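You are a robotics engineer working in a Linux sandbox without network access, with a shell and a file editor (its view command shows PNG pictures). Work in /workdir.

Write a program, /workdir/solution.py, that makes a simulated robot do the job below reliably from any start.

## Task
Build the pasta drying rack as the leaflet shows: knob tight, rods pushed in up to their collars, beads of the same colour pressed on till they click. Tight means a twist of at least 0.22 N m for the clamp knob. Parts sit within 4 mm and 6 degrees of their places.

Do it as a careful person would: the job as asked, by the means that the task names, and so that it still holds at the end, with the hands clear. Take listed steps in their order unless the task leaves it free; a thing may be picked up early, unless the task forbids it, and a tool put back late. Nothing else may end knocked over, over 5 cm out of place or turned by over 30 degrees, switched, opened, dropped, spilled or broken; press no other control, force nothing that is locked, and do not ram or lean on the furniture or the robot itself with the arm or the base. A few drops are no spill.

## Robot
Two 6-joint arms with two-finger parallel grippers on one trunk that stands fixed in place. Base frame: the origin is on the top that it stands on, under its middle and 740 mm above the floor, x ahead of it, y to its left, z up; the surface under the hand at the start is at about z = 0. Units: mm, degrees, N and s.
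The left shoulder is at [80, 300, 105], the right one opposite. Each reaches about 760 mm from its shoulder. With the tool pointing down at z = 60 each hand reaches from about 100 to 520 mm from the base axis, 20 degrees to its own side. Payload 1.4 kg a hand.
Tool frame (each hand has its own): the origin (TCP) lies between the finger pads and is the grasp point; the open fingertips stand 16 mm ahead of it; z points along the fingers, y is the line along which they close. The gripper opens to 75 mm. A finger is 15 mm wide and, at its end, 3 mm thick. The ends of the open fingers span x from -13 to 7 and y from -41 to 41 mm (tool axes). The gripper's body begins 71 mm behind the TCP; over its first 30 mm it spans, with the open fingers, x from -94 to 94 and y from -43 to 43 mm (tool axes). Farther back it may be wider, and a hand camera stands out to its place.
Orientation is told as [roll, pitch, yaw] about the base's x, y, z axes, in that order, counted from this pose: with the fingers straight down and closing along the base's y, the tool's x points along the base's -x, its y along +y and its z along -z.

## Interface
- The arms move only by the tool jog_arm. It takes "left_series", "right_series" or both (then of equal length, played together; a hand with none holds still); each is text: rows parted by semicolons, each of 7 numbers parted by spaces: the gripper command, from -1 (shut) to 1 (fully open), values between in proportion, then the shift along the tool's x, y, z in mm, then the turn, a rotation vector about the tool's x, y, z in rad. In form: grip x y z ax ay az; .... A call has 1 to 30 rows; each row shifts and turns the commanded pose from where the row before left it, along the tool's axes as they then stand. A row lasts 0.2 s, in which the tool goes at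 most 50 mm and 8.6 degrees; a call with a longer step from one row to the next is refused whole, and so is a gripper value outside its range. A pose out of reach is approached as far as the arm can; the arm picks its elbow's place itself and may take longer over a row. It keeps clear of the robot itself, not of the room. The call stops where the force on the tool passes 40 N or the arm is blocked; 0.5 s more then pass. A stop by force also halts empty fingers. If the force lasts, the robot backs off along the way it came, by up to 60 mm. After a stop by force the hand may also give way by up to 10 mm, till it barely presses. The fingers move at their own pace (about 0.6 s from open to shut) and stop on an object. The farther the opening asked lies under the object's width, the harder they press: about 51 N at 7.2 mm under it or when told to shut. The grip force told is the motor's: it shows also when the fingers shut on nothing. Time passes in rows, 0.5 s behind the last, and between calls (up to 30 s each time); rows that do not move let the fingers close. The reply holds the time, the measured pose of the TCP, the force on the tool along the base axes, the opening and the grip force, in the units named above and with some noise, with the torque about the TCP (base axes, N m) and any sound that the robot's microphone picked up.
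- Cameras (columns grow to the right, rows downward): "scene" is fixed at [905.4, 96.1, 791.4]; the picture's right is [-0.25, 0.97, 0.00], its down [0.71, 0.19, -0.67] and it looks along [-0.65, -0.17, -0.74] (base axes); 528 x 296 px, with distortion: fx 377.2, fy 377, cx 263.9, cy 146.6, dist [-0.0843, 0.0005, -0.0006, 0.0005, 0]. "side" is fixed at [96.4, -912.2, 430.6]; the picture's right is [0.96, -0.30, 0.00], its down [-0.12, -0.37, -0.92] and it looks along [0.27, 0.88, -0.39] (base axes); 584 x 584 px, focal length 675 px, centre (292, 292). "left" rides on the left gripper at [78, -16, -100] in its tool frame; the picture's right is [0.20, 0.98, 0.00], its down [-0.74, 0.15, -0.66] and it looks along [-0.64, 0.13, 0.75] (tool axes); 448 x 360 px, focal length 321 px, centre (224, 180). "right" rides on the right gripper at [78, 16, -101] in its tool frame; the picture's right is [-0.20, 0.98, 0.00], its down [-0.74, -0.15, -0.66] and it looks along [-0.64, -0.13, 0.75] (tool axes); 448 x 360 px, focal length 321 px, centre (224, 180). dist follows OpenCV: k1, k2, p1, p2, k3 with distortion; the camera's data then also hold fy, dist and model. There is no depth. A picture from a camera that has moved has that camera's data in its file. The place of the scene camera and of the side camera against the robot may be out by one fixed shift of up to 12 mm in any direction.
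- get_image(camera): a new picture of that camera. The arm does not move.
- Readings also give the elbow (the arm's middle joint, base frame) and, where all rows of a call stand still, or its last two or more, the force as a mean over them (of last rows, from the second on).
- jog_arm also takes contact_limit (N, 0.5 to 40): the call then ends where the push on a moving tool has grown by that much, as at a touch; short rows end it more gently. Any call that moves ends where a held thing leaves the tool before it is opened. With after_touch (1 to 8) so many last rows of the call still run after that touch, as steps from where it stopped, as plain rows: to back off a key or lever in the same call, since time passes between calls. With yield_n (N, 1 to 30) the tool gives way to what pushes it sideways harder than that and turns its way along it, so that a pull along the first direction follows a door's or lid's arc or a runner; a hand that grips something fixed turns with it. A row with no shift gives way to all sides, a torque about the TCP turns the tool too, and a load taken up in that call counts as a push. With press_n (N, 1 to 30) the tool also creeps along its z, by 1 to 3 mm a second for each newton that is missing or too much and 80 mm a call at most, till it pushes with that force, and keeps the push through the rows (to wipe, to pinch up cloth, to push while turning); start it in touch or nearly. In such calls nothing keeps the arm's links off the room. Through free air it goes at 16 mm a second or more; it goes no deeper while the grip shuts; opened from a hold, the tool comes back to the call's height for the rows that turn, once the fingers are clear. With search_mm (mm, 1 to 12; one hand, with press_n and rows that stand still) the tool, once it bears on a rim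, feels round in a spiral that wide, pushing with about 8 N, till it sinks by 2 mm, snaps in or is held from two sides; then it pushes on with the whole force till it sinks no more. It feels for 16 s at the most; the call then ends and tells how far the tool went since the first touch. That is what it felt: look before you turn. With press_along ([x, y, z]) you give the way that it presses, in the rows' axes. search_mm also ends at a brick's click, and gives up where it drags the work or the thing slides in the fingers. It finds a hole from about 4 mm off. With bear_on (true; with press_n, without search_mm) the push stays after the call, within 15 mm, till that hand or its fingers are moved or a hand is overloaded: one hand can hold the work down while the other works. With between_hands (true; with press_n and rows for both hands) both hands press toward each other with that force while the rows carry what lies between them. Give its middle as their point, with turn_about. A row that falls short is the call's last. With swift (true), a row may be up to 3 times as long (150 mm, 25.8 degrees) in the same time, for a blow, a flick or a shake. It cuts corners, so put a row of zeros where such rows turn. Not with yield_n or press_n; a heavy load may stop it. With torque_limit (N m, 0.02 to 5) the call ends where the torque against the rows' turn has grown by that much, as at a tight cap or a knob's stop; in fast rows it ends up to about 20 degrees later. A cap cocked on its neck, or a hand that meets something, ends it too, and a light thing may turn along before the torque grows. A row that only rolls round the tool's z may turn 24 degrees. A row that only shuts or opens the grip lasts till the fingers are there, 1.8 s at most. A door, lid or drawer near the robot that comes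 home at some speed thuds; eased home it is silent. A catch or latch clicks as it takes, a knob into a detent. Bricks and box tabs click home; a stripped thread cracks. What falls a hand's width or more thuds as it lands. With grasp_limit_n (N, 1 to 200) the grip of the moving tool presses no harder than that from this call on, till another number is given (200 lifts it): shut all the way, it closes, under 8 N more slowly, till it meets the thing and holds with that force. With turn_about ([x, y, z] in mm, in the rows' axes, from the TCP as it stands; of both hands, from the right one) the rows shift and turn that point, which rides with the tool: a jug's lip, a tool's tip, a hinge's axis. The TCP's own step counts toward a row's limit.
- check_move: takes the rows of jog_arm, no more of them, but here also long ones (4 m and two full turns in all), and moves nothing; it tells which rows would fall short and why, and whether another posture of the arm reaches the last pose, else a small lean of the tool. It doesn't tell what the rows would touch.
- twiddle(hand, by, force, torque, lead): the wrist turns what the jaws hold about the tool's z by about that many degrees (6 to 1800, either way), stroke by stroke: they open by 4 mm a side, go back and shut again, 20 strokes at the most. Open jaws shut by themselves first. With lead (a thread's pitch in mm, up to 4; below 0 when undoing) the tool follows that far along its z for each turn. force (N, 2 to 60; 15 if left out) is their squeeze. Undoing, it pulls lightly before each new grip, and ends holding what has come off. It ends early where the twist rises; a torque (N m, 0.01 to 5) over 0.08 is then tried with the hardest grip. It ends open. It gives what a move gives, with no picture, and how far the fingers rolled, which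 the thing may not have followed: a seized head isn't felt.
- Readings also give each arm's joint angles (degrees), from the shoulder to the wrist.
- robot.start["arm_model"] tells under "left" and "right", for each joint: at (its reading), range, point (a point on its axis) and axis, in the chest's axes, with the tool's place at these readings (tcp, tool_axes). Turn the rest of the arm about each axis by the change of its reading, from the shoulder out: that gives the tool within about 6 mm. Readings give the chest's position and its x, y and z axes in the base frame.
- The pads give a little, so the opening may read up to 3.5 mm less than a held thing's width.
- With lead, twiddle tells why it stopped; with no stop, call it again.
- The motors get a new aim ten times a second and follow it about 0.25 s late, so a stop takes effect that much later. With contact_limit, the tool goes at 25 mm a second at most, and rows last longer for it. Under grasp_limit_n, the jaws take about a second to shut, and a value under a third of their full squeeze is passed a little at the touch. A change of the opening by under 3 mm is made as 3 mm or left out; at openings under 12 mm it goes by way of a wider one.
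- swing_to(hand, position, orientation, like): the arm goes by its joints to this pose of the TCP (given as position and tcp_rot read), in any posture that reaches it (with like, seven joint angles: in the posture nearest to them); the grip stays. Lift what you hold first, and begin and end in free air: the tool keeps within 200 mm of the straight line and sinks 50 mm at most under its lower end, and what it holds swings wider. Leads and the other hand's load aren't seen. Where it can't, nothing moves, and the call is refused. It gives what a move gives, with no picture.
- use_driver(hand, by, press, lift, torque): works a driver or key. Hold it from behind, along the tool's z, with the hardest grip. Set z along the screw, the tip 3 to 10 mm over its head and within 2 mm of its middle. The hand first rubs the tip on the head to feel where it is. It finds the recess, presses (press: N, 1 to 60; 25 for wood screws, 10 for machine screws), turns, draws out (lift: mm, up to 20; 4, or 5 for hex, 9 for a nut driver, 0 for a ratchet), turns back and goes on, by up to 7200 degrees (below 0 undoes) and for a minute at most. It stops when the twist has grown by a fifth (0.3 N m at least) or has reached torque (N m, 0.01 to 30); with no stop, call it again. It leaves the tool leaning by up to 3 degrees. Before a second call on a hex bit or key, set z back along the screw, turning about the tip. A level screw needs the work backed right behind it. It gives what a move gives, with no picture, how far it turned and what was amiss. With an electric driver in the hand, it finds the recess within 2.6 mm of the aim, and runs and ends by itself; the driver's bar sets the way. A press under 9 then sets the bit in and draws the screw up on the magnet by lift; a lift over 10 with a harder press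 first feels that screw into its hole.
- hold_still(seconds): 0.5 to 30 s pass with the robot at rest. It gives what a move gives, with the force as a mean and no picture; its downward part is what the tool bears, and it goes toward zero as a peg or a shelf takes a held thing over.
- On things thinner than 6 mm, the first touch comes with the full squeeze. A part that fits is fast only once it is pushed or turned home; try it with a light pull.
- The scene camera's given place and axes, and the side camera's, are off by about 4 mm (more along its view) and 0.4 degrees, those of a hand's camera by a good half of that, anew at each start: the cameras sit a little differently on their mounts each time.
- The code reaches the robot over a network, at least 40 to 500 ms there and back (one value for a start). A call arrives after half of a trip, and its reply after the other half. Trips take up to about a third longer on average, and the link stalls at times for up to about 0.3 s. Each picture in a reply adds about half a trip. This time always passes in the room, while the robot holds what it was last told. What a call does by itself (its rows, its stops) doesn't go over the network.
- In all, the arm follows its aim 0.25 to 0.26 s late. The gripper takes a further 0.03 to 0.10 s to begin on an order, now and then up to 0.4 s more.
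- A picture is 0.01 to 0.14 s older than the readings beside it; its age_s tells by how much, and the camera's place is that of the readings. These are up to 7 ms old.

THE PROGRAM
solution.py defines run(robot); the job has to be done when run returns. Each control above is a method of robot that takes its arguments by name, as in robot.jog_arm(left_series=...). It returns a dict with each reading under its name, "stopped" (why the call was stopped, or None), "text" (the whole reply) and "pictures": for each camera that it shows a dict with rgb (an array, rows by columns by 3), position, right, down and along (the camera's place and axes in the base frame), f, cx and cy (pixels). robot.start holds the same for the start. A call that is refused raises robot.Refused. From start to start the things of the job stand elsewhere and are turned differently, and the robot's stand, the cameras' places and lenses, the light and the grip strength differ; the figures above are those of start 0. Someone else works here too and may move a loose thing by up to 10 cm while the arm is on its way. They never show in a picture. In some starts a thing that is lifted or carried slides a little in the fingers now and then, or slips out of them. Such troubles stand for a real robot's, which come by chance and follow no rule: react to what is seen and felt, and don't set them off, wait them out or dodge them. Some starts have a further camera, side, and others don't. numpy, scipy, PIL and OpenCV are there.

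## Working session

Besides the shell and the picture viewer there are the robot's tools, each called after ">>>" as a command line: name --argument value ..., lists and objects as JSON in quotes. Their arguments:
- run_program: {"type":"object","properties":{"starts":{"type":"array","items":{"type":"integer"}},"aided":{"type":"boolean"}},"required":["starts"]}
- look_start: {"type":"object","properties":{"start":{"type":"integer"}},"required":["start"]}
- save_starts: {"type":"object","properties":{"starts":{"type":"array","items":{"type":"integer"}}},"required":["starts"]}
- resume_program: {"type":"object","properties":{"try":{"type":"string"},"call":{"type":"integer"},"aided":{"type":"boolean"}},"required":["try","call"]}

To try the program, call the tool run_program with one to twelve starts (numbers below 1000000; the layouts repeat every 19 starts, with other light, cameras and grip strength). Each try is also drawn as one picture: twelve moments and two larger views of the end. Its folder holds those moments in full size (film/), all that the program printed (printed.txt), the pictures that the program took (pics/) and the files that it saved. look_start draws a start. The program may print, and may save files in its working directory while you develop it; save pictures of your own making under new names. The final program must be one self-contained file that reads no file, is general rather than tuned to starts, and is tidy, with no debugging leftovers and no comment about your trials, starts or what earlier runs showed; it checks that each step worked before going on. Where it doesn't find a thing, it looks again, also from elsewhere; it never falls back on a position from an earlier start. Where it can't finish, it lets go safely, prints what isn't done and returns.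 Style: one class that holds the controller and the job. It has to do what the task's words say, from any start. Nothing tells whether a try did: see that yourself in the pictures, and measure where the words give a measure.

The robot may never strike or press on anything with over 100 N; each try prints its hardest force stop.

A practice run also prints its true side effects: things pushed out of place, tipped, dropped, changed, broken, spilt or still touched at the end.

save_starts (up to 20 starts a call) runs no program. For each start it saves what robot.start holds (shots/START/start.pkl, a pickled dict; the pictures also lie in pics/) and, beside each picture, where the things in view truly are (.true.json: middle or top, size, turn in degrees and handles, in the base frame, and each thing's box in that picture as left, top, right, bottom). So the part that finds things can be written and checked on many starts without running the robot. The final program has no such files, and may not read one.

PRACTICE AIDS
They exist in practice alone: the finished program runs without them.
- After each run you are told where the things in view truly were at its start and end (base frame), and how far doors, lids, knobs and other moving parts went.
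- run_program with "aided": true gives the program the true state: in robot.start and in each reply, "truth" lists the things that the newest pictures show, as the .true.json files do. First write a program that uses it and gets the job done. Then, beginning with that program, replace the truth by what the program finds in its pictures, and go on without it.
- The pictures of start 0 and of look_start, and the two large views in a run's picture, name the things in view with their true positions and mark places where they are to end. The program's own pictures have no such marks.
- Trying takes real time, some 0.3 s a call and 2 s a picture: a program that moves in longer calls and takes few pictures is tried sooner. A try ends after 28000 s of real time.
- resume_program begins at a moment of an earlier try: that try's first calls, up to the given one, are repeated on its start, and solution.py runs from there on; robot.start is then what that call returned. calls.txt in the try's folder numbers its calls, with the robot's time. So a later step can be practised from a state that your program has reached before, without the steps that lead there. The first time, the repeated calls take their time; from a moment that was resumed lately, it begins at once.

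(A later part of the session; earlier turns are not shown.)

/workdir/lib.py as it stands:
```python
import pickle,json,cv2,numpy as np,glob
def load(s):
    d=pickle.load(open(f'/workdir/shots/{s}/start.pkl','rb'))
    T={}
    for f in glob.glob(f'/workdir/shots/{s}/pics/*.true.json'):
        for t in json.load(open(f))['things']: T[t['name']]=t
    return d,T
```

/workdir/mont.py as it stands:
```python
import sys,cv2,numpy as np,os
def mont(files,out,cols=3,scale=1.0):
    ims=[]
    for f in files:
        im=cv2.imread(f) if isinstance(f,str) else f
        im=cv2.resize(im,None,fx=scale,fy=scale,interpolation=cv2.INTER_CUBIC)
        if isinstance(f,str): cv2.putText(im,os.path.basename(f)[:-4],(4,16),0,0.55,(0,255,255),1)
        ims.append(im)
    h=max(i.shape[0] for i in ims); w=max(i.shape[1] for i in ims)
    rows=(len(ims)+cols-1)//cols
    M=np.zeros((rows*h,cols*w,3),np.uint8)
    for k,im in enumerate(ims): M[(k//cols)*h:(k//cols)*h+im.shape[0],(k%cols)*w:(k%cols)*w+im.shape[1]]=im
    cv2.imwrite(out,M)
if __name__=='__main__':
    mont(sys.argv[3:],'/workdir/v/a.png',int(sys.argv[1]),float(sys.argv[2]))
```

>>> run_program --starts '[22,23,28,19]'

```text
start 22: the program ran to its end; ended at 46 s after 29 calls; force stops 0; side effects: none; picture: runs/008_start22/film.png
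truly, at the start (base frame, mm): pasta rack base middle [222.0, 3.0, 15.0], turned -91.0 degrees; pasta rack post middle [325.0, 330.0, 95.0], turned -90.0 degrees; pasta rack beam middle [245.0, 165.0, 29.0], turned -90.0 degrees; clamp disc middle [270.0, 330.0, 22.0], turned -90.0 degrees; red drying rod middle [228.0, -234.0, 29.0], turned 0.0 degrees; yellow drying rod middle [278.0, -234.0, 29.0], turned 0.0 degrees; green drying rod middle [328.0, -234.0, 29.0], turned 0.0 degrees; blue drying rod middle [178.0, -234.0, 29.0], turned 0.0 degrees; clamp knob middle [259.0, 269.0, 31.0], turned -164.0 degrees; red end bead middle [160.0, 255.0, 26.0], turned 160.0 degrees; yellow end bead middle [215.0, 255.0, 26.0], turned 160.0 degrees; green end bead middle [160.0, 330.0, 26.0], turned 160.0 degrees; blue end bead middle [215.0, 330.0, 26.0], turned 160.0 degrees; pasta rack parts holder middle [245.0, 245.0, 9.0], turned -90.0 degrees; rod holder middle [252.0, -234.0, 15.0], turned -90.0 degrees; pasta drying rack leaflet middle [465.0, 10.0, 133.0], turned -90.0 degrees
truly, at the end (base frame, mm): pasta rack base middle [222.0, 3.0, 15.0], turned -91.0 degrees; pasta rack post middle [325.0, 330.0, 95.0], turned -90.0 degrees; pasta rack beam middle [245.0, 165.0, 29.0], turned -90.0 degrees; clamp disc middle [270.0, 330.0, 22.0], turned -90.0 degrees; red drying rod middle [228.0, -234.0, 29.0], turned 0.0 degrees; yellow drying rod middle [278.0, -234.0, 29.0], turned 0.0 degrees; green drying rod middle [328.0, -234.0, 29.0], turned 0.0 degrees; blue drying rod middle [178.0, -234.0, 29.0], turned 0.0 degrees; clamp knob middle [259.0, 269.0, 31.0], turned -164.0 degrees; red end bead middle [160.0, 255.0, 26.0], turned 160.0 degrees; yellow end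 bead middle [215.0, 255.0, 26.0], turned 160.0 degrees; green end bead middle [160.0, 330.0, 26.0], turned 160.0 degrees; blue end bead middle [215.0, 330.0, 26.0], turned 160.0 degrees; pasta rack parts holder middle [245.0, 245.0, 9.0], turned -90.0 degrees; rod holder middle [252.0, -234.0, 15.0], turned -90.0 degrees; pasta drying rack leaflet middle [465.0, 10.0, 133.0], turned -90.0 degrees
calls 29 pics 13 cpu 7

start 23: the program ran to its end; ended at 44 s after 29 calls; force stops 0; side effects: none; picture: runs/008_start23/film.png
truly, at the start (base frame, mm): pasta rack base middle [232.0, -33.0, 15.0], turned -86.0 degrees; pasta rack post middle [375.0, 280.0, 95.0], turned -90.0 degrees; pasta rack beam middle [206.0, 123.0, 29.0], turned -70.0 degrees; clamp disc middle [363.0, 233.0, 22.0], turned 171.0 degrees; red drying rod middle [264.0, -300.0, 29.0], turned -1.0 degrees; yellow drying rod middle [314.0, -301.0, 29.0], turned -1.0 degrees; green drying rod middle [364.0, -302.0, 29.0], turned -1.0 degrees; blue drying rod middle [214.0, -299.0, 29.0], turned -1.0 degrees; clamp knob middle [357.0, 168.0, 31.0], turned 104.0 degrees; red end bead middle [210.0, 205.0, 26.0], turned 160.0 degrees; yellow end bead middle [265.0, 205.0, 26.0], turned 160.0 degrees; green end bead middle [210.0, 280.0, 26.0], turned 160.0 degrees; blue end bead middle [265.0, 280.0, 26.0], turned 160.0 degrees; rod holder middle [288.0, -300.0, 15.0], turned -91.0 degrees; pasta rack parts holder middle [295.0, 195.0, 9.0], turned -90.0 degrees; pasta drying rack leaflet middle [515.0, -40.0, 133.0], turned -90.0 degrees
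truly, at the end (base frame, mm): pasta rack base middle [232.0, -33.0, 15.0], turned -86.0 degrees; pasta rack post middle [375.0, 280.0, 95.0], turned -90.0 degrees; pasta rack beam middle [206.0, 123.0, 29.0], turned -70.0 degrees; clamp disc middle [363.0, 233.0, 22.0], turned 171.0 degrees; red drying rod middle [264.0, -300.0, 29.0], turned -1.0 degrees; yellow drying rod middle [314.0, -301.0, 29.0], turned -1.0 degrees; green drying rod middle [364.0, -302.0, 29.0], turned -1.0 degrees; blue drying rod middle [214.0, -299.0, 29.0], turned -1.0 degrees; clamp knob middle [357.0, 168.0, 31.0], turned 104.0 degrees; red end bead middle [210.0, 205.0, 26.0], turned 160.0 degrees; yellow end bead middle [265.0, 205.0, 26.0], turned 160.0 degrees; green end bead middle [210.0, 280.0, 26.0], turned 160.0 degrees; blue end bead middle [265.0, 280.0, 26.0], turned 160.0 degrees; pasta rack parts holder middle [295.0, 195.0, 9.0], turned -90.0 degrees; rod holder middle [288.0, -300.0, 15.0], turned -91.0 degrees; pasta drying rack leaflet middle [515.0, -40.0, 133.0], turned -90.0 degrees
calls 29 pics 13 cpu 6

start 28: the program ran to its end; ended at 17 s after 11 calls; force stops 0; side effects: none; picture: runs/008_start28/film.png
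truly, at the start (base frame, mm): pasta rack base middle [246.0, -32.0, 15.0], turned 97.0 degrees; pasta rack post middle [415.0, 279.0, 95.0], turned -92.0 degrees; pasta rack beam middle [316.0, 139.0, 29.0], turned 83.0 degrees; clamp disc middle [360.0, 282.0, 22.0], turned -92.0 degrees; red drying rod middle [318.0, -324.0, 29.0], turned 4.0 degrees; yellow drying rod middle [368.0, -320.0, 29.0], turned 4.0 degrees; green drying rod middle [418.0, -316.0, 29.0], turned 4.0 degrees; blue drying rod middle [268.0, -328.0, 29.0], turned 4.0 degrees; clamp knob middle [542.0, 236.0, 15.0], turned 85.0 degrees; red end bead middle [247.0, 211.0, 26.0], turned 157.0 degrees; yellow end bead middle [302.0, 209.0, 26.0], turned 157.0 degrees; green end bead middle [250.0, 286.0, 26.0], turned 157.0 degrees; blue end bead middle [305.0, 284.0, 26.0], turned 157.0 degrees; rod holder middle [343.0, -322.0, 15.0], turned -86.0 degrees; pasta rack parts holder middle [331.0, 198.0, 9.0], turned -92.0 degrees; pasta drying rack leaflet middle [565.0, -40.0, 133.0], turned -90.0 degrees
truly, at the end (base frame, mm): pasta rack base middle [246.0, -32.0, 15.0], turned 97.0 degrees; pasta rack post middle [415.0, 279.0, 95.0], turned -92.0 degrees; pasta rack beam middle [316.0, 139.0, 29.0], turned 83.0 degrees; clamp disc middle [360.0, 282.0, 22.0], turned -92.0 degrees; red drying rod middle [318.0, -324.0, 29.0], turned 4.0 degrees; yellow drying rod middle [368.0, -320.0, 29.0], turned 4.0 degrees; green drying rod middle [418.0, -316.0, 29.0], turned 4.0 degrees; blue drying rod middle [268.0, -328.0, 29.0], turned 4.0 degrees; clamp knob middle [542.0, 236.0, 15.0], turned 85.0 degrees; red end bead middle [247.0, 211.0, 26.0], turned 157.0 degrees; yellow end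 bead middle [302.0, 209.0, 26.0], turned 157.0 degrees; green end bead middle [250.0, 286.0, 26.0], turned 157.0 degrees; blue end bead middle [305.0, 284.0, 26.0], turned 157.0 degrees; rod holder middle [343.0, -322.0, 15.0], turned -86.0 degrees; pasta rack parts holder middle [331.0, 198.0, 9.0], turned -92.0 degrees; pasta drying rack leaflet middle [565.0, -40.0, 133.0], turned -90.0 degrees
y: script(c)
         ~~~~~~^^^
  File "solution.py", line 1223, in script
    def script(c): c.build()
                   ~~~~~~~^^
  File "solution.py", line 1152, in build
    self.survey()
    ~~~~~~~~~~~^^
  File "solution.py", line 1130, in survey
    self.find(view, "post", self.place("tray")[:3, 3], 120, [TRAY_TOP])
                            ~~~~~~~~~~^^^^^^^^
  File "solution.py", line 786, in place
    return self.place(self.things[name].parent) @ self.things[name].local
           ~~~~~~~~~~~~~~~~~~~~~~~~~~~~~~~~~~~~~^~~~~~~~~~~~~~~~~~~~~~~~~
ValueError: matmul: Input operand 1 does not have enough dimensions (has 0, gufunc core with signature (n?,k),(k,m?)->(n?,m?) requires 1)

calls 11 pics 4 cpu 2

start 19: the program ran to its end; ended at 46 s after 29 calls; force stops 0; side effects: none; picture: runs/008_start19/film.png
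truly, at the start (base frame, mm): pasta rack base middle [394.0, -35.0, 15.0], turned 1.0 degrees; pasta rack post middle [475.0, 280.0, 95.0], turned -90.0 degrees; pasta rack beam middle [395.0, 115.0, 29.0], turned -90.0 degrees; clamp disc middle [420.0, 280.0, 22.0], turned -90.0 degrees; red drying rod middle [355.0, -346.0, 29.0], turned 5.0 degrees; yellow drying rod middle [405.0, -342.0, 29.0], turned 5.0 degrees; green drying rod middle [455.0, -337.0, 29.0], turned 5.0 degrees; blue drying rod middle [305.0, -351.0, 29.0], turned 5.0 degrees; clamp knob middle [484.0, 178.0, 31.0], turned 113.0 degrees; red end bead middle [310.0, 205.0, 26.0], turned 160.0 degrees; yellow end bead middle [365.0, 205.0, 26.0], turned 160.0 degrees; green end bead middle [310.0, 280.0, 26.0], turned 160.0 degrees; blue end bead middle [365.0, 280.0, 26.0], turned 160.0 degrees; rod holder middle [379.0, -344.0, 15.0], turned -85.0 degrees; pasta rack parts holder middle [395.0, 195.0, 9.0], turned -90.0 degrees; pasta drying rack leaflet middle [615.0, -40.0, 133.0], turned -90.0 degrees
truly, at the end (base frame, mm): pasta rack base middle [394.0, -35.0, 15.0], turned 1.0 degrees; pasta rack post middle [475.0, 280.0, 95.0], turned -90.0 degrees; pasta rack beam middle [395.0, 115.0, 29.0], turned -90.0 degrees; clamp disc middle [420.0, 280.0, 22.0], turned -90.0 degrees; red drying rod middle [355.0, -346.0, 29.0], turned 5.0 degrees; yellow drying rod middle [405.0, -342.0, 29.0], turned 5.0 degrees; green drying rod middle [455.0, -337.0, 29.0], turned 5.0 degrees; blue drying rod middle [305.0, -351.0, 29.0], turned 5.0 degrees; clamp knob middle [484.0, 178.0, 31.0], turned 113.0 degrees; red end bead middle [310.0, 205.0, 26.0], turned 160.0 degrees; yellow end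 bead middle [365.0, 205.0, 26.0], turned 160.0 degrees; green end bead middle [310.0, 280.0, 26.0], turned 160.0 degrees; blue end bead middle [365.0, 280.0, 26.0], turned 160.0 degrees; pasta rack parts holder middle [395.0, 195.0, 9.0], turned -90.0 degrees; rod holder middle [379.0, -344.0, 15.0], turned -85.0 degrees; pasta drying rack leaflet middle [615.0, -40.0, 133.0], turned -90.0 degrees
calls 29 pics 13 cpu 7
```

```bash
cd /workdir; ls; ls runs 2>/dev/null; wc -l src/*.py devh.py off.py
```

```text
__pycache__
cal5.pkl
cal5b.pkl
dev.py
devh.py
dims.json
ex1.py
ex2.py
ex3.py
ex_head.py
kin.py
lib.py
mk.sh
mont.py
off.py
pics
runs
sh.py
shapes_dev.py
shots
solution.py
src
start0
t1.py
t10.py
t11.py
t12.py
t13.py
t2.py
t3.py
t4.py
t5.py
t5b.py
t6.py
t7.py
t8.py
t9.py
v
002_start3
003_start0
004_start7
005_start11
005_start5
005_start7
006_start12
007_start0
007_start13
007_start16
007_start18
007_start3
007_start4
007_start9
008_start19
008_start22
008_start23
008_start28
  312 src/a_geom.py
  163 src/b_vision.py
  136 src/c_parts.py
   98 src/d_arm.py
  243 src/e_see.py
  153 src/f_move.py
   47 src/g_job.py
    4 src/z_run.py
   67 devh.py
   34 off.py
 1257 total
```

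```bash
cd /workdir; cat src/a_geom.py src/b_vision.py
```

```text
"""Builds the pasta drying rack: post, beam, disc, knob, four rods and four beads."""
from functools import lru_cache
from itertools import product
from types import SimpleNamespace

import cv2
import numpy as np
from scipy.linalg import block_diag
from scipy.sparse.csgraph import dijkstra
from scipy.spatial import ConvexHull
from scipy.spatial.transform import Rotation

X, Y, Z = np.eye(3)
TOOL_DOWN = np.diag([-1.0, 1.0, -1.0])
PAINTS = ("any", "tray", "wood", "brown", "dark", "paper", "red", "yellow", "green", "blue")


# ---------------------------------------------------------------- poses (4 x 4, mm)

def unit(v):
    v = np.asarray(v, float)
    return v / np.maximum(np.linalg.norm(v, axis=-1, keepdims=True), 1e-12)


def rot(vector):
    """Rotation matrix of a rotation vector in radians."""
    return cv2.Rodrigues(np.asarray(vector, float))[0]


def spin(axis, degrees):
    return rot(unit(axis) * np.radians(degrees))


def rotvec(R):
    if R.trace() < -0.9:
        return Rotation.from_matrix(R).as_rotvec()
    skew = np.array([R[2, 1] - R[1, 2], R[0, 2] - R[2, 0], R[1, 0] - R[0, 1]])
    return unit(skew) * np.arctan2(np.sqrt(skew @ skew), R.trace() - 1)


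def angle(a, b):
    return np.degrees(np.arccos(np.clip(unit(a) @ unit(b), -1, 1)))


def wrap(degrees, period=360.0):
    return (degrees + period / 2) % period - period / 2


def align(a, b):
    """The least rotation that takes direction a to direction b."""
    return spin(np.cross(a, b), angle(a, b))


def pose(p=(0, 0, 0), R=None):
    T = np.eye(4)
    T[:3, 3] = p
    if R is not None:
        T[:3, :3] = R
    return T


def flat(x, y, z, yaw):
    return pose((x, y, z), spin(Z, yaw))


def yaw_of(T):
    return np.degrees(np.arctan2(T[1, 0], T[0, 0]))


def inv(T):
    return pose(-T[:3, :3].T @ T[:3, 3], T[:3, :3].T)


def apply(T, points):
    return np.asarray(points, float) @ T[:3, :3].T + T[:3, 3]


def nudge(T, step):
    """T shifted and turned along its own axes."""
    return T @ pose(step[:3], rot(step[3:]))


def offset(A, B):
    """The step for which nudge(A, step) is B."""
    D = inv(A) @ B
    return np.r_[D[:3, 3], rotvec(D[:3, :3])]


def adjoint(T):
    """Turns a small step along T's own axes into the same motion told in the base frame."""
    A = block_diag(T[:3, :3], T[:3, :3])
    A[:3, 3:] = np.cross(T[:3, 3], T[:3, :3].T).T
    return A


def doubt(shift, turn):
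    """Covariance of a step from its standard deviations in mm and in degrees."""
    return np.diag(np.r_[np.ones(3) * shift, np.radians(np.ones(3) * turn)] ** 2)


def surprise(step, spread):
    return step @ np.linalg.solve(spread, step)


def size_of(step):
    """A step's length in mm and its turn in degrees."""
    return np.array([np.linalg.norm(step[:3]), np.degrees(np.linalg.norm(step[3:]))])


def shifted(T, v):
    return pose(v) @ T


def turned(T, R, pivot):
    """T turned by R about a point of the base frame."""
    return pose(pivot - R @ pivot, R) @ T


def blend(A, B, share):
    step = rotvec(A[:3, :3].T @ B[:3, :3]) * share
    return pose(A[:3, 3] + share * (B[:3, 3] - A[:3, 3]), A[:3, :3] @ rot(step))


def heading(yaw, lean, roll=0.0):
    """Tool axes with the fingers leaning from straight down toward the compass direction yaw."""
    return spin(Z, yaw) @ spin(Y, -lean) @ spin(X, roll) @ TOOL_DOWN


# ---------------------------------------------------------------- shapes

def new_shape(paint="any"):
    """Convex solids (as planes) with a cloud of their surface points, sharp edges and round surfaces."""
    return SimpleNamespace(solids=[], cloud=np.zeros((0, 3)), centre=np.zeros(3), radius=0.0,
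                           paint=PAINTS.index(paint), edges=np.zeros((0, 16)), rounds=np.zeros((0, 10)))


def add_solid(shape, corners, spacing=5.0):
    hull = ConvexHull(corners)
    shape.solids.append(np.unique(hull.equations.round(4), axis=0))
    points = [hull.points[hull.vertices]]
    for face, corner in product(range(len(hull.simplices)), range(3)):
        if hull.equations[face, :3] @ hull.equations[hull.neighbors[face, corner], :3] < 0.9999:
            a, b = hull.points[np.delete(hull.simplices[face], corner)]
            points.append(np.linspace(a, b, int(np.linalg.norm(b - a) / spacing) + 2))
    points = np.vstack(points)
    shape.cloud = np.vstack([shape.cloud, points[np.unique(points // (0.7 * spacing), axis=0, return_index=True)[1]]])
    shape.low, shape.high = shape.cloud.min(0), shape.cloud.max(0)
    shape.centre, shape.radius = (shape.low + shape.high) / 2, np.linalg.norm(shape.high - shape.low) / 2


def add_edge_points(shape, paint, *columns):
    """Columns: point, tangent, the normals of the two faces, the side on which the paint lies."""
    rows = np.hstack(np.broadcast_arrays(*columns))
    shape.edges = np.vstack([shape.edges, np.c_[rows, np.full(len(rows), PAINTS.index(paint))]])


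def add_edge(shape, paint, a, b, face_a, face_b, inward):
    a, b = np.asarray(a, float), np.asarray(b, float)
    length = np.linalg.norm(b - a)
    end = min(1.5 / length, 0.2)
    points = a + np.linspace(end, 1 - end, int(np.clip(length / 2, 3, 36)))[:, None] * (b - a)
    add_edge_points(shape, paint, points, unit(b - a), face_a, face_b, inward)


def add_outline(shape, paint, corners, normal, inside=True):
    """A mark or a hole on a flat face; the paint lies inside or outside of it."""
    corners = np.asarray(corners, float)
    for a, b in zip(corners, np.roll(corners, -1, axis=0)):
        across = unit(np.cross(normal, b - a))
        across *= np.sign(across @ (corners.mean(0) - a)) * (1 if inside else -1)
        add_edge(shape, paint, a, b, normal, normal, across)


def add_box(shape, paint, low, high, bottom=True):
    ends = np.array([low, high], float)
    add_solid(shape, grid(*ends.T))
    for k in range(3):
        i, j = (k + 1) % 3, (k + 2) % 3
        for si, sj in ((0, 0), (0, 1), (1, 0), (1, 1)):
            a, b = ends.copy()
            a[i] = b[i] = ends[si, i]
            a[j] = b[j] = ends[sj, j]
            faces = np.eye(3)[i] * (2 * si - 1), np.eye(3)[j] * (2 * sj - 1)
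            if bottom or max(a[2], b[2]) > ends[0, 2]:
                add_edge(shape, paint, a, b, *faces, -faces[0] - faces[1])


def ring(axis, count):
    u = unit(np.cross(axis, X if abs(axis[0]) < 0.9 else Y))
    turn = np.linspace(0, 2 * np.pi, count, endpoint=False)[:, None]
    return np.cos(turn) * u + np.sin(turn) * np.cross(axis, u)


def add_circle(shape, paint, centre, axis, radius, inside=True):
    """A round mark or hole on a flat face whose normal is the axis."""
    out = ring(axis, int(np.clip(4 * radius, 14, 48)))
    add_edge_points(shape, paint, centre + radius * out, np.cross(axis, out), axis, axis, -out if inside else out)


def add_lathe(shape, paint, axis, profile, rims=()):
    """A convex turned body from (place on the axis, radius) pairs; rims are its sharp corners."""
    profile = np.asarray(profile, float)
    add_solid(shape, np.vstack([z * axis + r * ring(axis, 12) for z, r in profile]))
    steps = np.diff(profile, axis=0)
    normals = np.vstack([(0, -1), unit(np.c_[steps[:, 0], -steps[:, 1]]), (0, 1)])
    for start, step, normal in zip(profile, steps, normals[1:]):
        count = int(np.clip(np.hypot(*step) / 1.5, 1, 40))
        for z, r in start + (np.arange(count)[:, None] + 0.5) / count * step:
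            shape.rounds = np.vstack([shape.rounds, np.r_[z * axis, axis, r, normal, PAINTS.index(paint)]])
    for i in rims:
        z, r = profile[i]
        out = ring(axis, int(np.clip(4 * r, 14, 60)))
        faces = [nr * out + nz * axis for nr, nz in normals[i:i + 2]]
        add_edge_points(shape, paint, z * axis + r * out, np.cross(axis, out), *faces, -faces[0] - faces[1])


def grid(xs, ys, zs):
    return np.stack(np.meshgrid(xs, ys, zs, indexing="ij"), -1).reshape(-1, 3).astype(float)


def rectangle(half_x, half_y, z):
    return grid([-half_x, half_x], [-half_y, half_y], z)[[0, 1, 3, 2]]


def visible_edges(shape, eye):
    """Points on the edges that face the eye, the directions out of their paint, and the paints."""
    E = shape.edges
    sight = unit(eye - E[:, :3])
    across = np.cross(E[:, 3:6], sight)
    across *= -np.sign((across * E[:, 12:15]).sum(1, keepdims=True) + 1e-9)
    keep = np.maximum((sight * E[:, 6:9]).sum(1), (sight * E[:, 9:12]).sum(1)) > 0.1
    keep &= np.linalg.norm(across, axis=1) > 0.15
    rows = [np.c_[E[keep, :3], unit(across[keep]), E[keep, 15]]]
    S = shape.rounds
    sight, axis = eye - S[:, :3], S[:, 3:6]
    height = (sight * axis).sum(1)
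    side = sight - height[:, None] * axis
    cosine = (S[:, 6] - S[:, 8] * height / S[:, 7]) / np.maximum(np.linalg.norm(side, axis=1), 1e-6)
    keep = np.abs(cosine) < 0.97
    S, axis, side, cosine = S[keep], axis[keep], unit(side[keep]), cosine[keep, None]
    for sign in (1, -1):
        out = cosine * side + sign * np.sqrt(1 - cosine ** 2) * np.cross(axis, side)
        rows.append(np.c_[S[:, :3] + S[:, 6:7] * out, S[:, 7:8] * out + S[:, 8:9] * axis, S[:, 9]])
    rows = np.vstack(rows)
    return rows[:, :3], rows[:, 3:6], rows[:, 6].astype(int)


def hidden(eye, points, blockers):
    """Which points lie behind one of the blockers, given as (shape, pose, margin)."""
    result = np.zeros(len(points), bool)
    for shape, T, margin in blockers:
        start, rays = apply(inv(T), eye), (points - eye) @ T[:3, :3]
        share = np.clip(rays @ (shape.centre - start) / (rays * rays).sum(1), 0, 1)[:, None]
        if not (np.linalg.norm(start + share * rays - shape.centre, axis=1) < shape.radius + 2).any():
            continue
        for planes in shape.solids:
            height = planes[:, :3] @ start + planes[:, 3] - margin
            slope = rays @ planes[:, :3].T
            slope[np.abs(slope) < 1e-9] = 1e-9
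            cross = -height / slope
            enter = np.maximum(np.where(slope < 0, cross, 0).max(1), 0)
            leave = np.minimum(np.where(slope > 0, cross, 1).min(1), 1)
            result |= enter < leave
    return result


def gap_between(first, second, limit):
    """About how far two bodies, given as (shape, pose), are apart, as far as that is under the limit."""
    centres = [apply(T, shape.centre) for shape, T in (first, second)]
    if np.linalg.norm(centres[0] - centres[1]) > first[0].radius + second[0].radius + limit:
        return limit
    for (shape, T), (other, U) in ((first, second), (second, first)):
        points = apply(inv(T) @ U, other.cloud)
        points = points[((points > shape.low - max(limit, 0)) & (points < shape.high + max(limit, 0))).all(1)]
        if len(points):
            limit = min(limit, *((points @ planes[:, :3].T + planes[:, 3]).max(1).min() for planes in shape.solids))
    return limit


# ---------------------------------------------------------------- pictures

def project(view, points):
    local = apply(inv(view.T), points)
    depth = np.maximum(local[..., 2:], 1e-3)
    return local[..., :2] / depth * view.f + view.centre


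def in_frame(view, pixels, border=2):
    height, width = view.rgb.shape[:2]
    return ((pixels >= border) & (pixels <= (width - 1 - border, height - 1 - border))).all(-1)


def ray(view, pixel):
    pixel = np.asarray(pixel, float)
    local = np.concatenate([(pixel - view.centre) / view.f, np.ones(pixel.shape[:-1] + (1,))], axis=-1)
    return unit(local @ view.T[:3, :3].T)


def on_level(view, pixel, z):
    """Where the sight line of a pixel meets the level z."""
    sight = ray(view, pixel)
    return view.T[:3, 3] + sight * (z - view.T[2, 3]) / np.minimum(sight[..., 2:], -1e-3)


def sample(image, pixels):
    """Interpolated values of an image at an array of pixel places."""
    places = np.clip(pixels, -9, 9999).astype(np.float32).reshape(-1, 1, 2)
    parts = [cv2.remap(image, places[i:i + 30000], None, cv2.INTER_LINEAR, borderMode=cv2.BORDER_REPLICATE)
             for i in range(0, len(places), 30000)]
    values = np.concatenate(parts) if parts else np.zeros(0, np.float32)
    return values.reshape(pixels.shape[:-1] + image.shape[2:])


def ramp(value, low, high):
    return np.clip((value - low) / (high - low), 0, 1)


def paint_maps(rgb):
    """For each paint, how well each pixel agrees with it (0 to 1)."""
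    smooth = cv2.GaussianBlur(rgb.astype(np.float32), (0, 0), 0.8)
    level = np.log(smooth + 6)
    warm, gold = level[..., 0] - level[..., 1], level[..., 1] - level[..., 2]
    bright = smooth.max(2)
    washed = ramp(bright, 235, 252)
    maps = {
        "any": np.ones_like(warm),
        "tray": ramp(warm - 0.1 * gold, 0.02, -0.06) * ramp(warm, -0.36, -0.26) * ramp(gold, 0.2, 0.32)
        * ramp(gold, 1.15, 0.95),
        "wood": ramp(gold + 0.25 * washed, 0.5, 0.6) * ramp(gold - 1.5 * warm, 0.05, 0.17) * ramp(bright, 35, 60)
        * ramp(warm + 0.2 * washed, 0.14, 0.22) * ramp(gold - 2 * warm - 0.15 * washed, 0.5, 0.35),
        "brown": ramp(warm, 0.32, 0.42) * ramp(gold - 0.75 * warm, -0.1, 0.1),
        "dark": ramp(bright, 150, 90) * ramp(warm, -0.04, 0.04) * ramp(warm, 0.34, 0.24) * ramp(gold, 0.62, 0.48),
        "paper": ramp(bright, 70, 110) * ramp(warm, -0.06, 0.0) * ramp(warm + gold, 0.62, 0.48) * ramp(gold, 0.0, 0.08),
        "red": ramp(warm, 0.35, 0.55) * ramp(gold - 0.75 * warm, 0.1, -0.05),
        "yellow": ramp(gold - 2 * warm, 0.35, 0.55) * ramp(warm, -0.06, 0.02) * ramp(gold, 0.55, 0.7)
        * ramp(bright, 50, 90),
        "green": ramp(warm - 0.5 * gold, -0.44, -0.6) * ramp(warm, -0.08, -0.18),
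        "blue": ramp(gold + warm, 0.2, -0.05),
    }
    return np.stack([maps[name] for name in PAINTS], -1).astype(np.float32)


def new_view(picture):
    """A picture without its lens's distortion, with the camera's given pose and the paint maps."""
    rgb, centre = np.asarray(picture["rgb"]), np.array([picture["cx"], picture["cy"]]) - 0.5
    if picture.get("dist") is not None:
        lens = np.array([[picture["f"], 0, centre[0]], [0, picture["f"], centre[1]], [0, 0, 1]])
        rgb = cv2.undistort(rgb, lens, np.asarray(picture["dist"], float))
    axes = Rotation.from_matrix(np.array([picture["right"], picture["down"], picture["along"]]).T).as_matrix()
    smooth = cv2.GaussianBlur(rgb.astype(np.float32), (0, 0), 0.6)
    return SimpleNamespace(T=pose(picture["position"], axes), f=picture["f"], centre=centre, rgb=rgb, smooth=smooth,
                           coarse=np.log(cv2.GaussianBlur(smooth, (0, 0), 1.0) + 30), paints=paint_maps(rgb))


def paint_at(view, pixels, paints):
    """Agreement of the pixels (one row of them for each entry of paints) with those paints."""
    height, width = view.rgb.shape[:2]
    column = np.clip(np.rint(pixels[..., 0]), 0, width - 1).astype(int)
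    row = np.clip(np.rint(pixels[..., 1]), 0, height - 1).astype(int)
    return view.paints[row, column, paints.reshape((-1,) + (1,) * (pixels.ndim - 2))]


def outline(view, shape, T, blockers):
    """The shape's edge points that the view should show; borders are those at which their paint ends."""
    eye = view.T[:3, 3]
    points, outs, paints = visible_edges(shape, apply(inv(T), eye))
    world = apply(T, points)
    pixels = project(view, world)
    keep = in_frame(view, pixels, 4) & ((world - eye) @ view.T[:3, 2] > 20)
    keep[keep] = ~hidden(eye, world[keep], [(shape, T, -0.3), *blockers])
    world, outs = world[keep], outs[keep] @ T[:3, :3].T
    beyond = 2 * (world + 2 * outs) - eye
    alike = [(shape, T, 0), *(body for body in blockers if body[0].paint == shape.paint)]
    borders = (paints[keep] > 0) & ((paints[keep] != shape.paint) | ~hidden(eye, beyond, alike))
    return SimpleNamespace(points=points[keep], pixels=pixels[keep], normals=unit((outs @ view.T[:3, :3])[:, :2]),
                           outs=outs, paints=paints[keep], borders=borders, share=keep.sum() / max(len(keep), 1))


def edge_profiles(view, edges, reach):
    """For the places along each edge point's normal: their worth with and nearly without the paint, and offsets."""
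    steps = np.arange(-reach - 2, reach + 3)
    line = edges.pixels[:, None] + steps[:, None] * edges.normals[:, None]
    along = edges.normals[:, None, ::-1] * (1.2, -1.2)
    colour = sum(sample(view.smooth, line + k * along) for k in (-1, 0, 1)) / 3
    slope = np.linalg.norm(colour[:, 2:] - colour[:, :-2], axis=2)
    before, middle, after = slope[:, :-2], slope[:, 1:-1], slope[:, 2:]
    peak = (middle >= before) & (middle > after)
    places = steps[2:-2] + np.where(peak, 0.5 * (after - before) / np.maximum(2 * middle - before - after, 1e-3), 0)
    contrast = middle / (colour[:, 2:-2].mean(2) + 30)
    own = paint_at(view, line[:, 2:-2] - 2 * edges.normals[:, None], edges.paints)
    own *= 1 - edges.borders[:, None] * paint_at(view, line[:, 2:-2] + 2.5 * edges.normals[:, None], edges.paints)
    strength = peak * ramp(contrast, 0.05, 0.2) * in_frame(view, line[:, 2:-2])
    return strength * (0.35 + 0.65 * own), strength * (0.75 + 0.25 * own), places


def edge_slopes(view, T, edges):
    """How far each edge point moves along its normal, in pixels, for a nudge of the shape."""
    in_view = inv(view.T) @ T
    local = apply(in_view, edges.points)
    n, depth = edges.normals, local[:, 2:]
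    push = np.c_[n, -(n * local[:, :2]).sum(1, keepdims=True) / depth] * view.f / depth @ in_view[:3, :3]
    return np.c_[push, np.cross(edges.points, push)]


def fit_edges(view, shape, start, expected, spread, blockers, reach=8):
    """Fits a shape to the picture's edges, from start on, held to expected by the covariance spread."""
    T, firmness = start, np.linalg.inv(spread + np.diag([1e-4] * 3 + [1e-8] * 3))
    for reach in (reach, max(reach // 2, 3), 3, 2):
        edges = outline(view, shape, T, blockers)
        if len(edges.points) < 10:
            return None
        worth, strength, places = edge_profiles(view, edges, reach + 1)
        slopes, pull = edge_slopes(view, T, edges), offset(T, expected)
        rows, step = np.arange(len(worth)), np.zeros(6)
        for width in np.geomspace(reach * 0.6, max(reach * 0.2, 0.6), 5):
            miss = places - (slopes @ step)[:, None]
            votes = worth / (1 + (miss / width) ** 2) ** 2
            best = votes.argmax(1)
            weight = votes[rows, best] / (0.6 + width) ** 2
            information = slopes.T @ (slopes * weight[:, None])
            step = np.linalg.solve(information + firmness, slopes.T @ (weight * places[rows, best]) + firmness @ pull)
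        T = nudge(T, step)
    support = (strength * np.exp(-(miss / 1.3) ** 2)).max(1)
    return SimpleNamespace(T=T, information=information, match=support.mean(), count=len(support), edges=edges,
                           support=support, miss=miss[rows, best])


def sight_doubt(view, fit):
    """How wrong a fit's distance may be, since blur and rounded edges change a thing's size in the picture."""
    sight = apply(inv(fit.T), view.T[:3, 3]) - fit.edges.points.mean(0)
    sight = np.r_[sight * 0.6 / np.ptp(fit.edges.pixels, axis=0).mean(), 0, 0, 0]
    return np.outer(sight, sight)


def border_score(view, inner, outer, paints):
    """For points just inside and outside of a border: how well the picture shows the paint ending there."""
    inner, outer = project(view, inner), project(view, outer)
    seen = in_frame(view, inner) & in_frame(view, outer)
    contrast = ramp(np.linalg.norm(sample(view.coarse, inner) - sample(view.coarse, outer), axis=-1), 0.08, 0.3)
    return (seen * (0.3 * contrast + 0.7 * (paint_at(view, inner, paints) - paint_at(view, outer, paints)))).sum(0)


def border_points(view, shape, T, count):
    """Some points on a shape's borders, whether in the picture or not, their ways outward and their paints."""
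    wide = SimpleNamespace(T=pose(view.T[:3, 3], align(Z, T[:3, 3] - view.T[:3, 3])), f=0.1, centre=view.centre,
                           rgb=view.rgb)
    edges = outline(wide, shape, T, [])
    rows = np.flatnonzero(edges.borders)
    rows = rows[np.linspace(0, len(rows) - 1, count).astype(int)] if len(rows) else rows
    return apply(T, edges.points[rows]), edges.outs[rows], edges.paints[rows]


def search_places(view, shape, rests, centre, reach, step, count=5):
    """The likeliest poses of a shape that lies as one of the rests, shifted to within reach of centre."""
    cells = int(np.ceil(reach / 80))
    middles = (np.arange(cells) - (cells - 1) / 2) * 2 * reach / cells
    shifts, found = grid(*[np.arange(-reach / cells, reach / cells + 1, step)] * 2, 0), []
    for middle, rest in product(grid(centre[0] + middles, centre[1] + middles, 0), rests):
        points, outs, paints = border_points(view, shape, shifted(rest, middle), 60)
        points, outs = points[:, None] + shifts, 0.7 * step * outs[:, None]
        score = border_score(view, points - outs, points + outs, paints) / 60
        found.append((score.max(), shifted(rest, middle + shifts[score.argmax()])))
    return sorted(found, key=lambda entry: -entry[0])[:count]


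def search_tilt(views, bodies):
    """The turn of a camera, the same in all of its views, by which they agree best with the known bodies."""
    turns = Rotation.from_rotvec(np.radians(grid(*[np.arange(-9, 9.1, 0.75)] * 2, np.arange(-7.5, 8, 1.5))))
    score = 0
    for view, (shape, T) in product(views, bodies):
        points, outs, paints = border_points(view, shape, T, 50)
        ends = [np.einsum("kji,nj->nki", turns.as_matrix(), apply(inv(view.T), points + side * outs))
                for side in (-6, 6)]
        score = score + border_score(view, *(apply(view.T, end) for end in ends), paints)
    return turns[score.argmax()].as_matrix()
```

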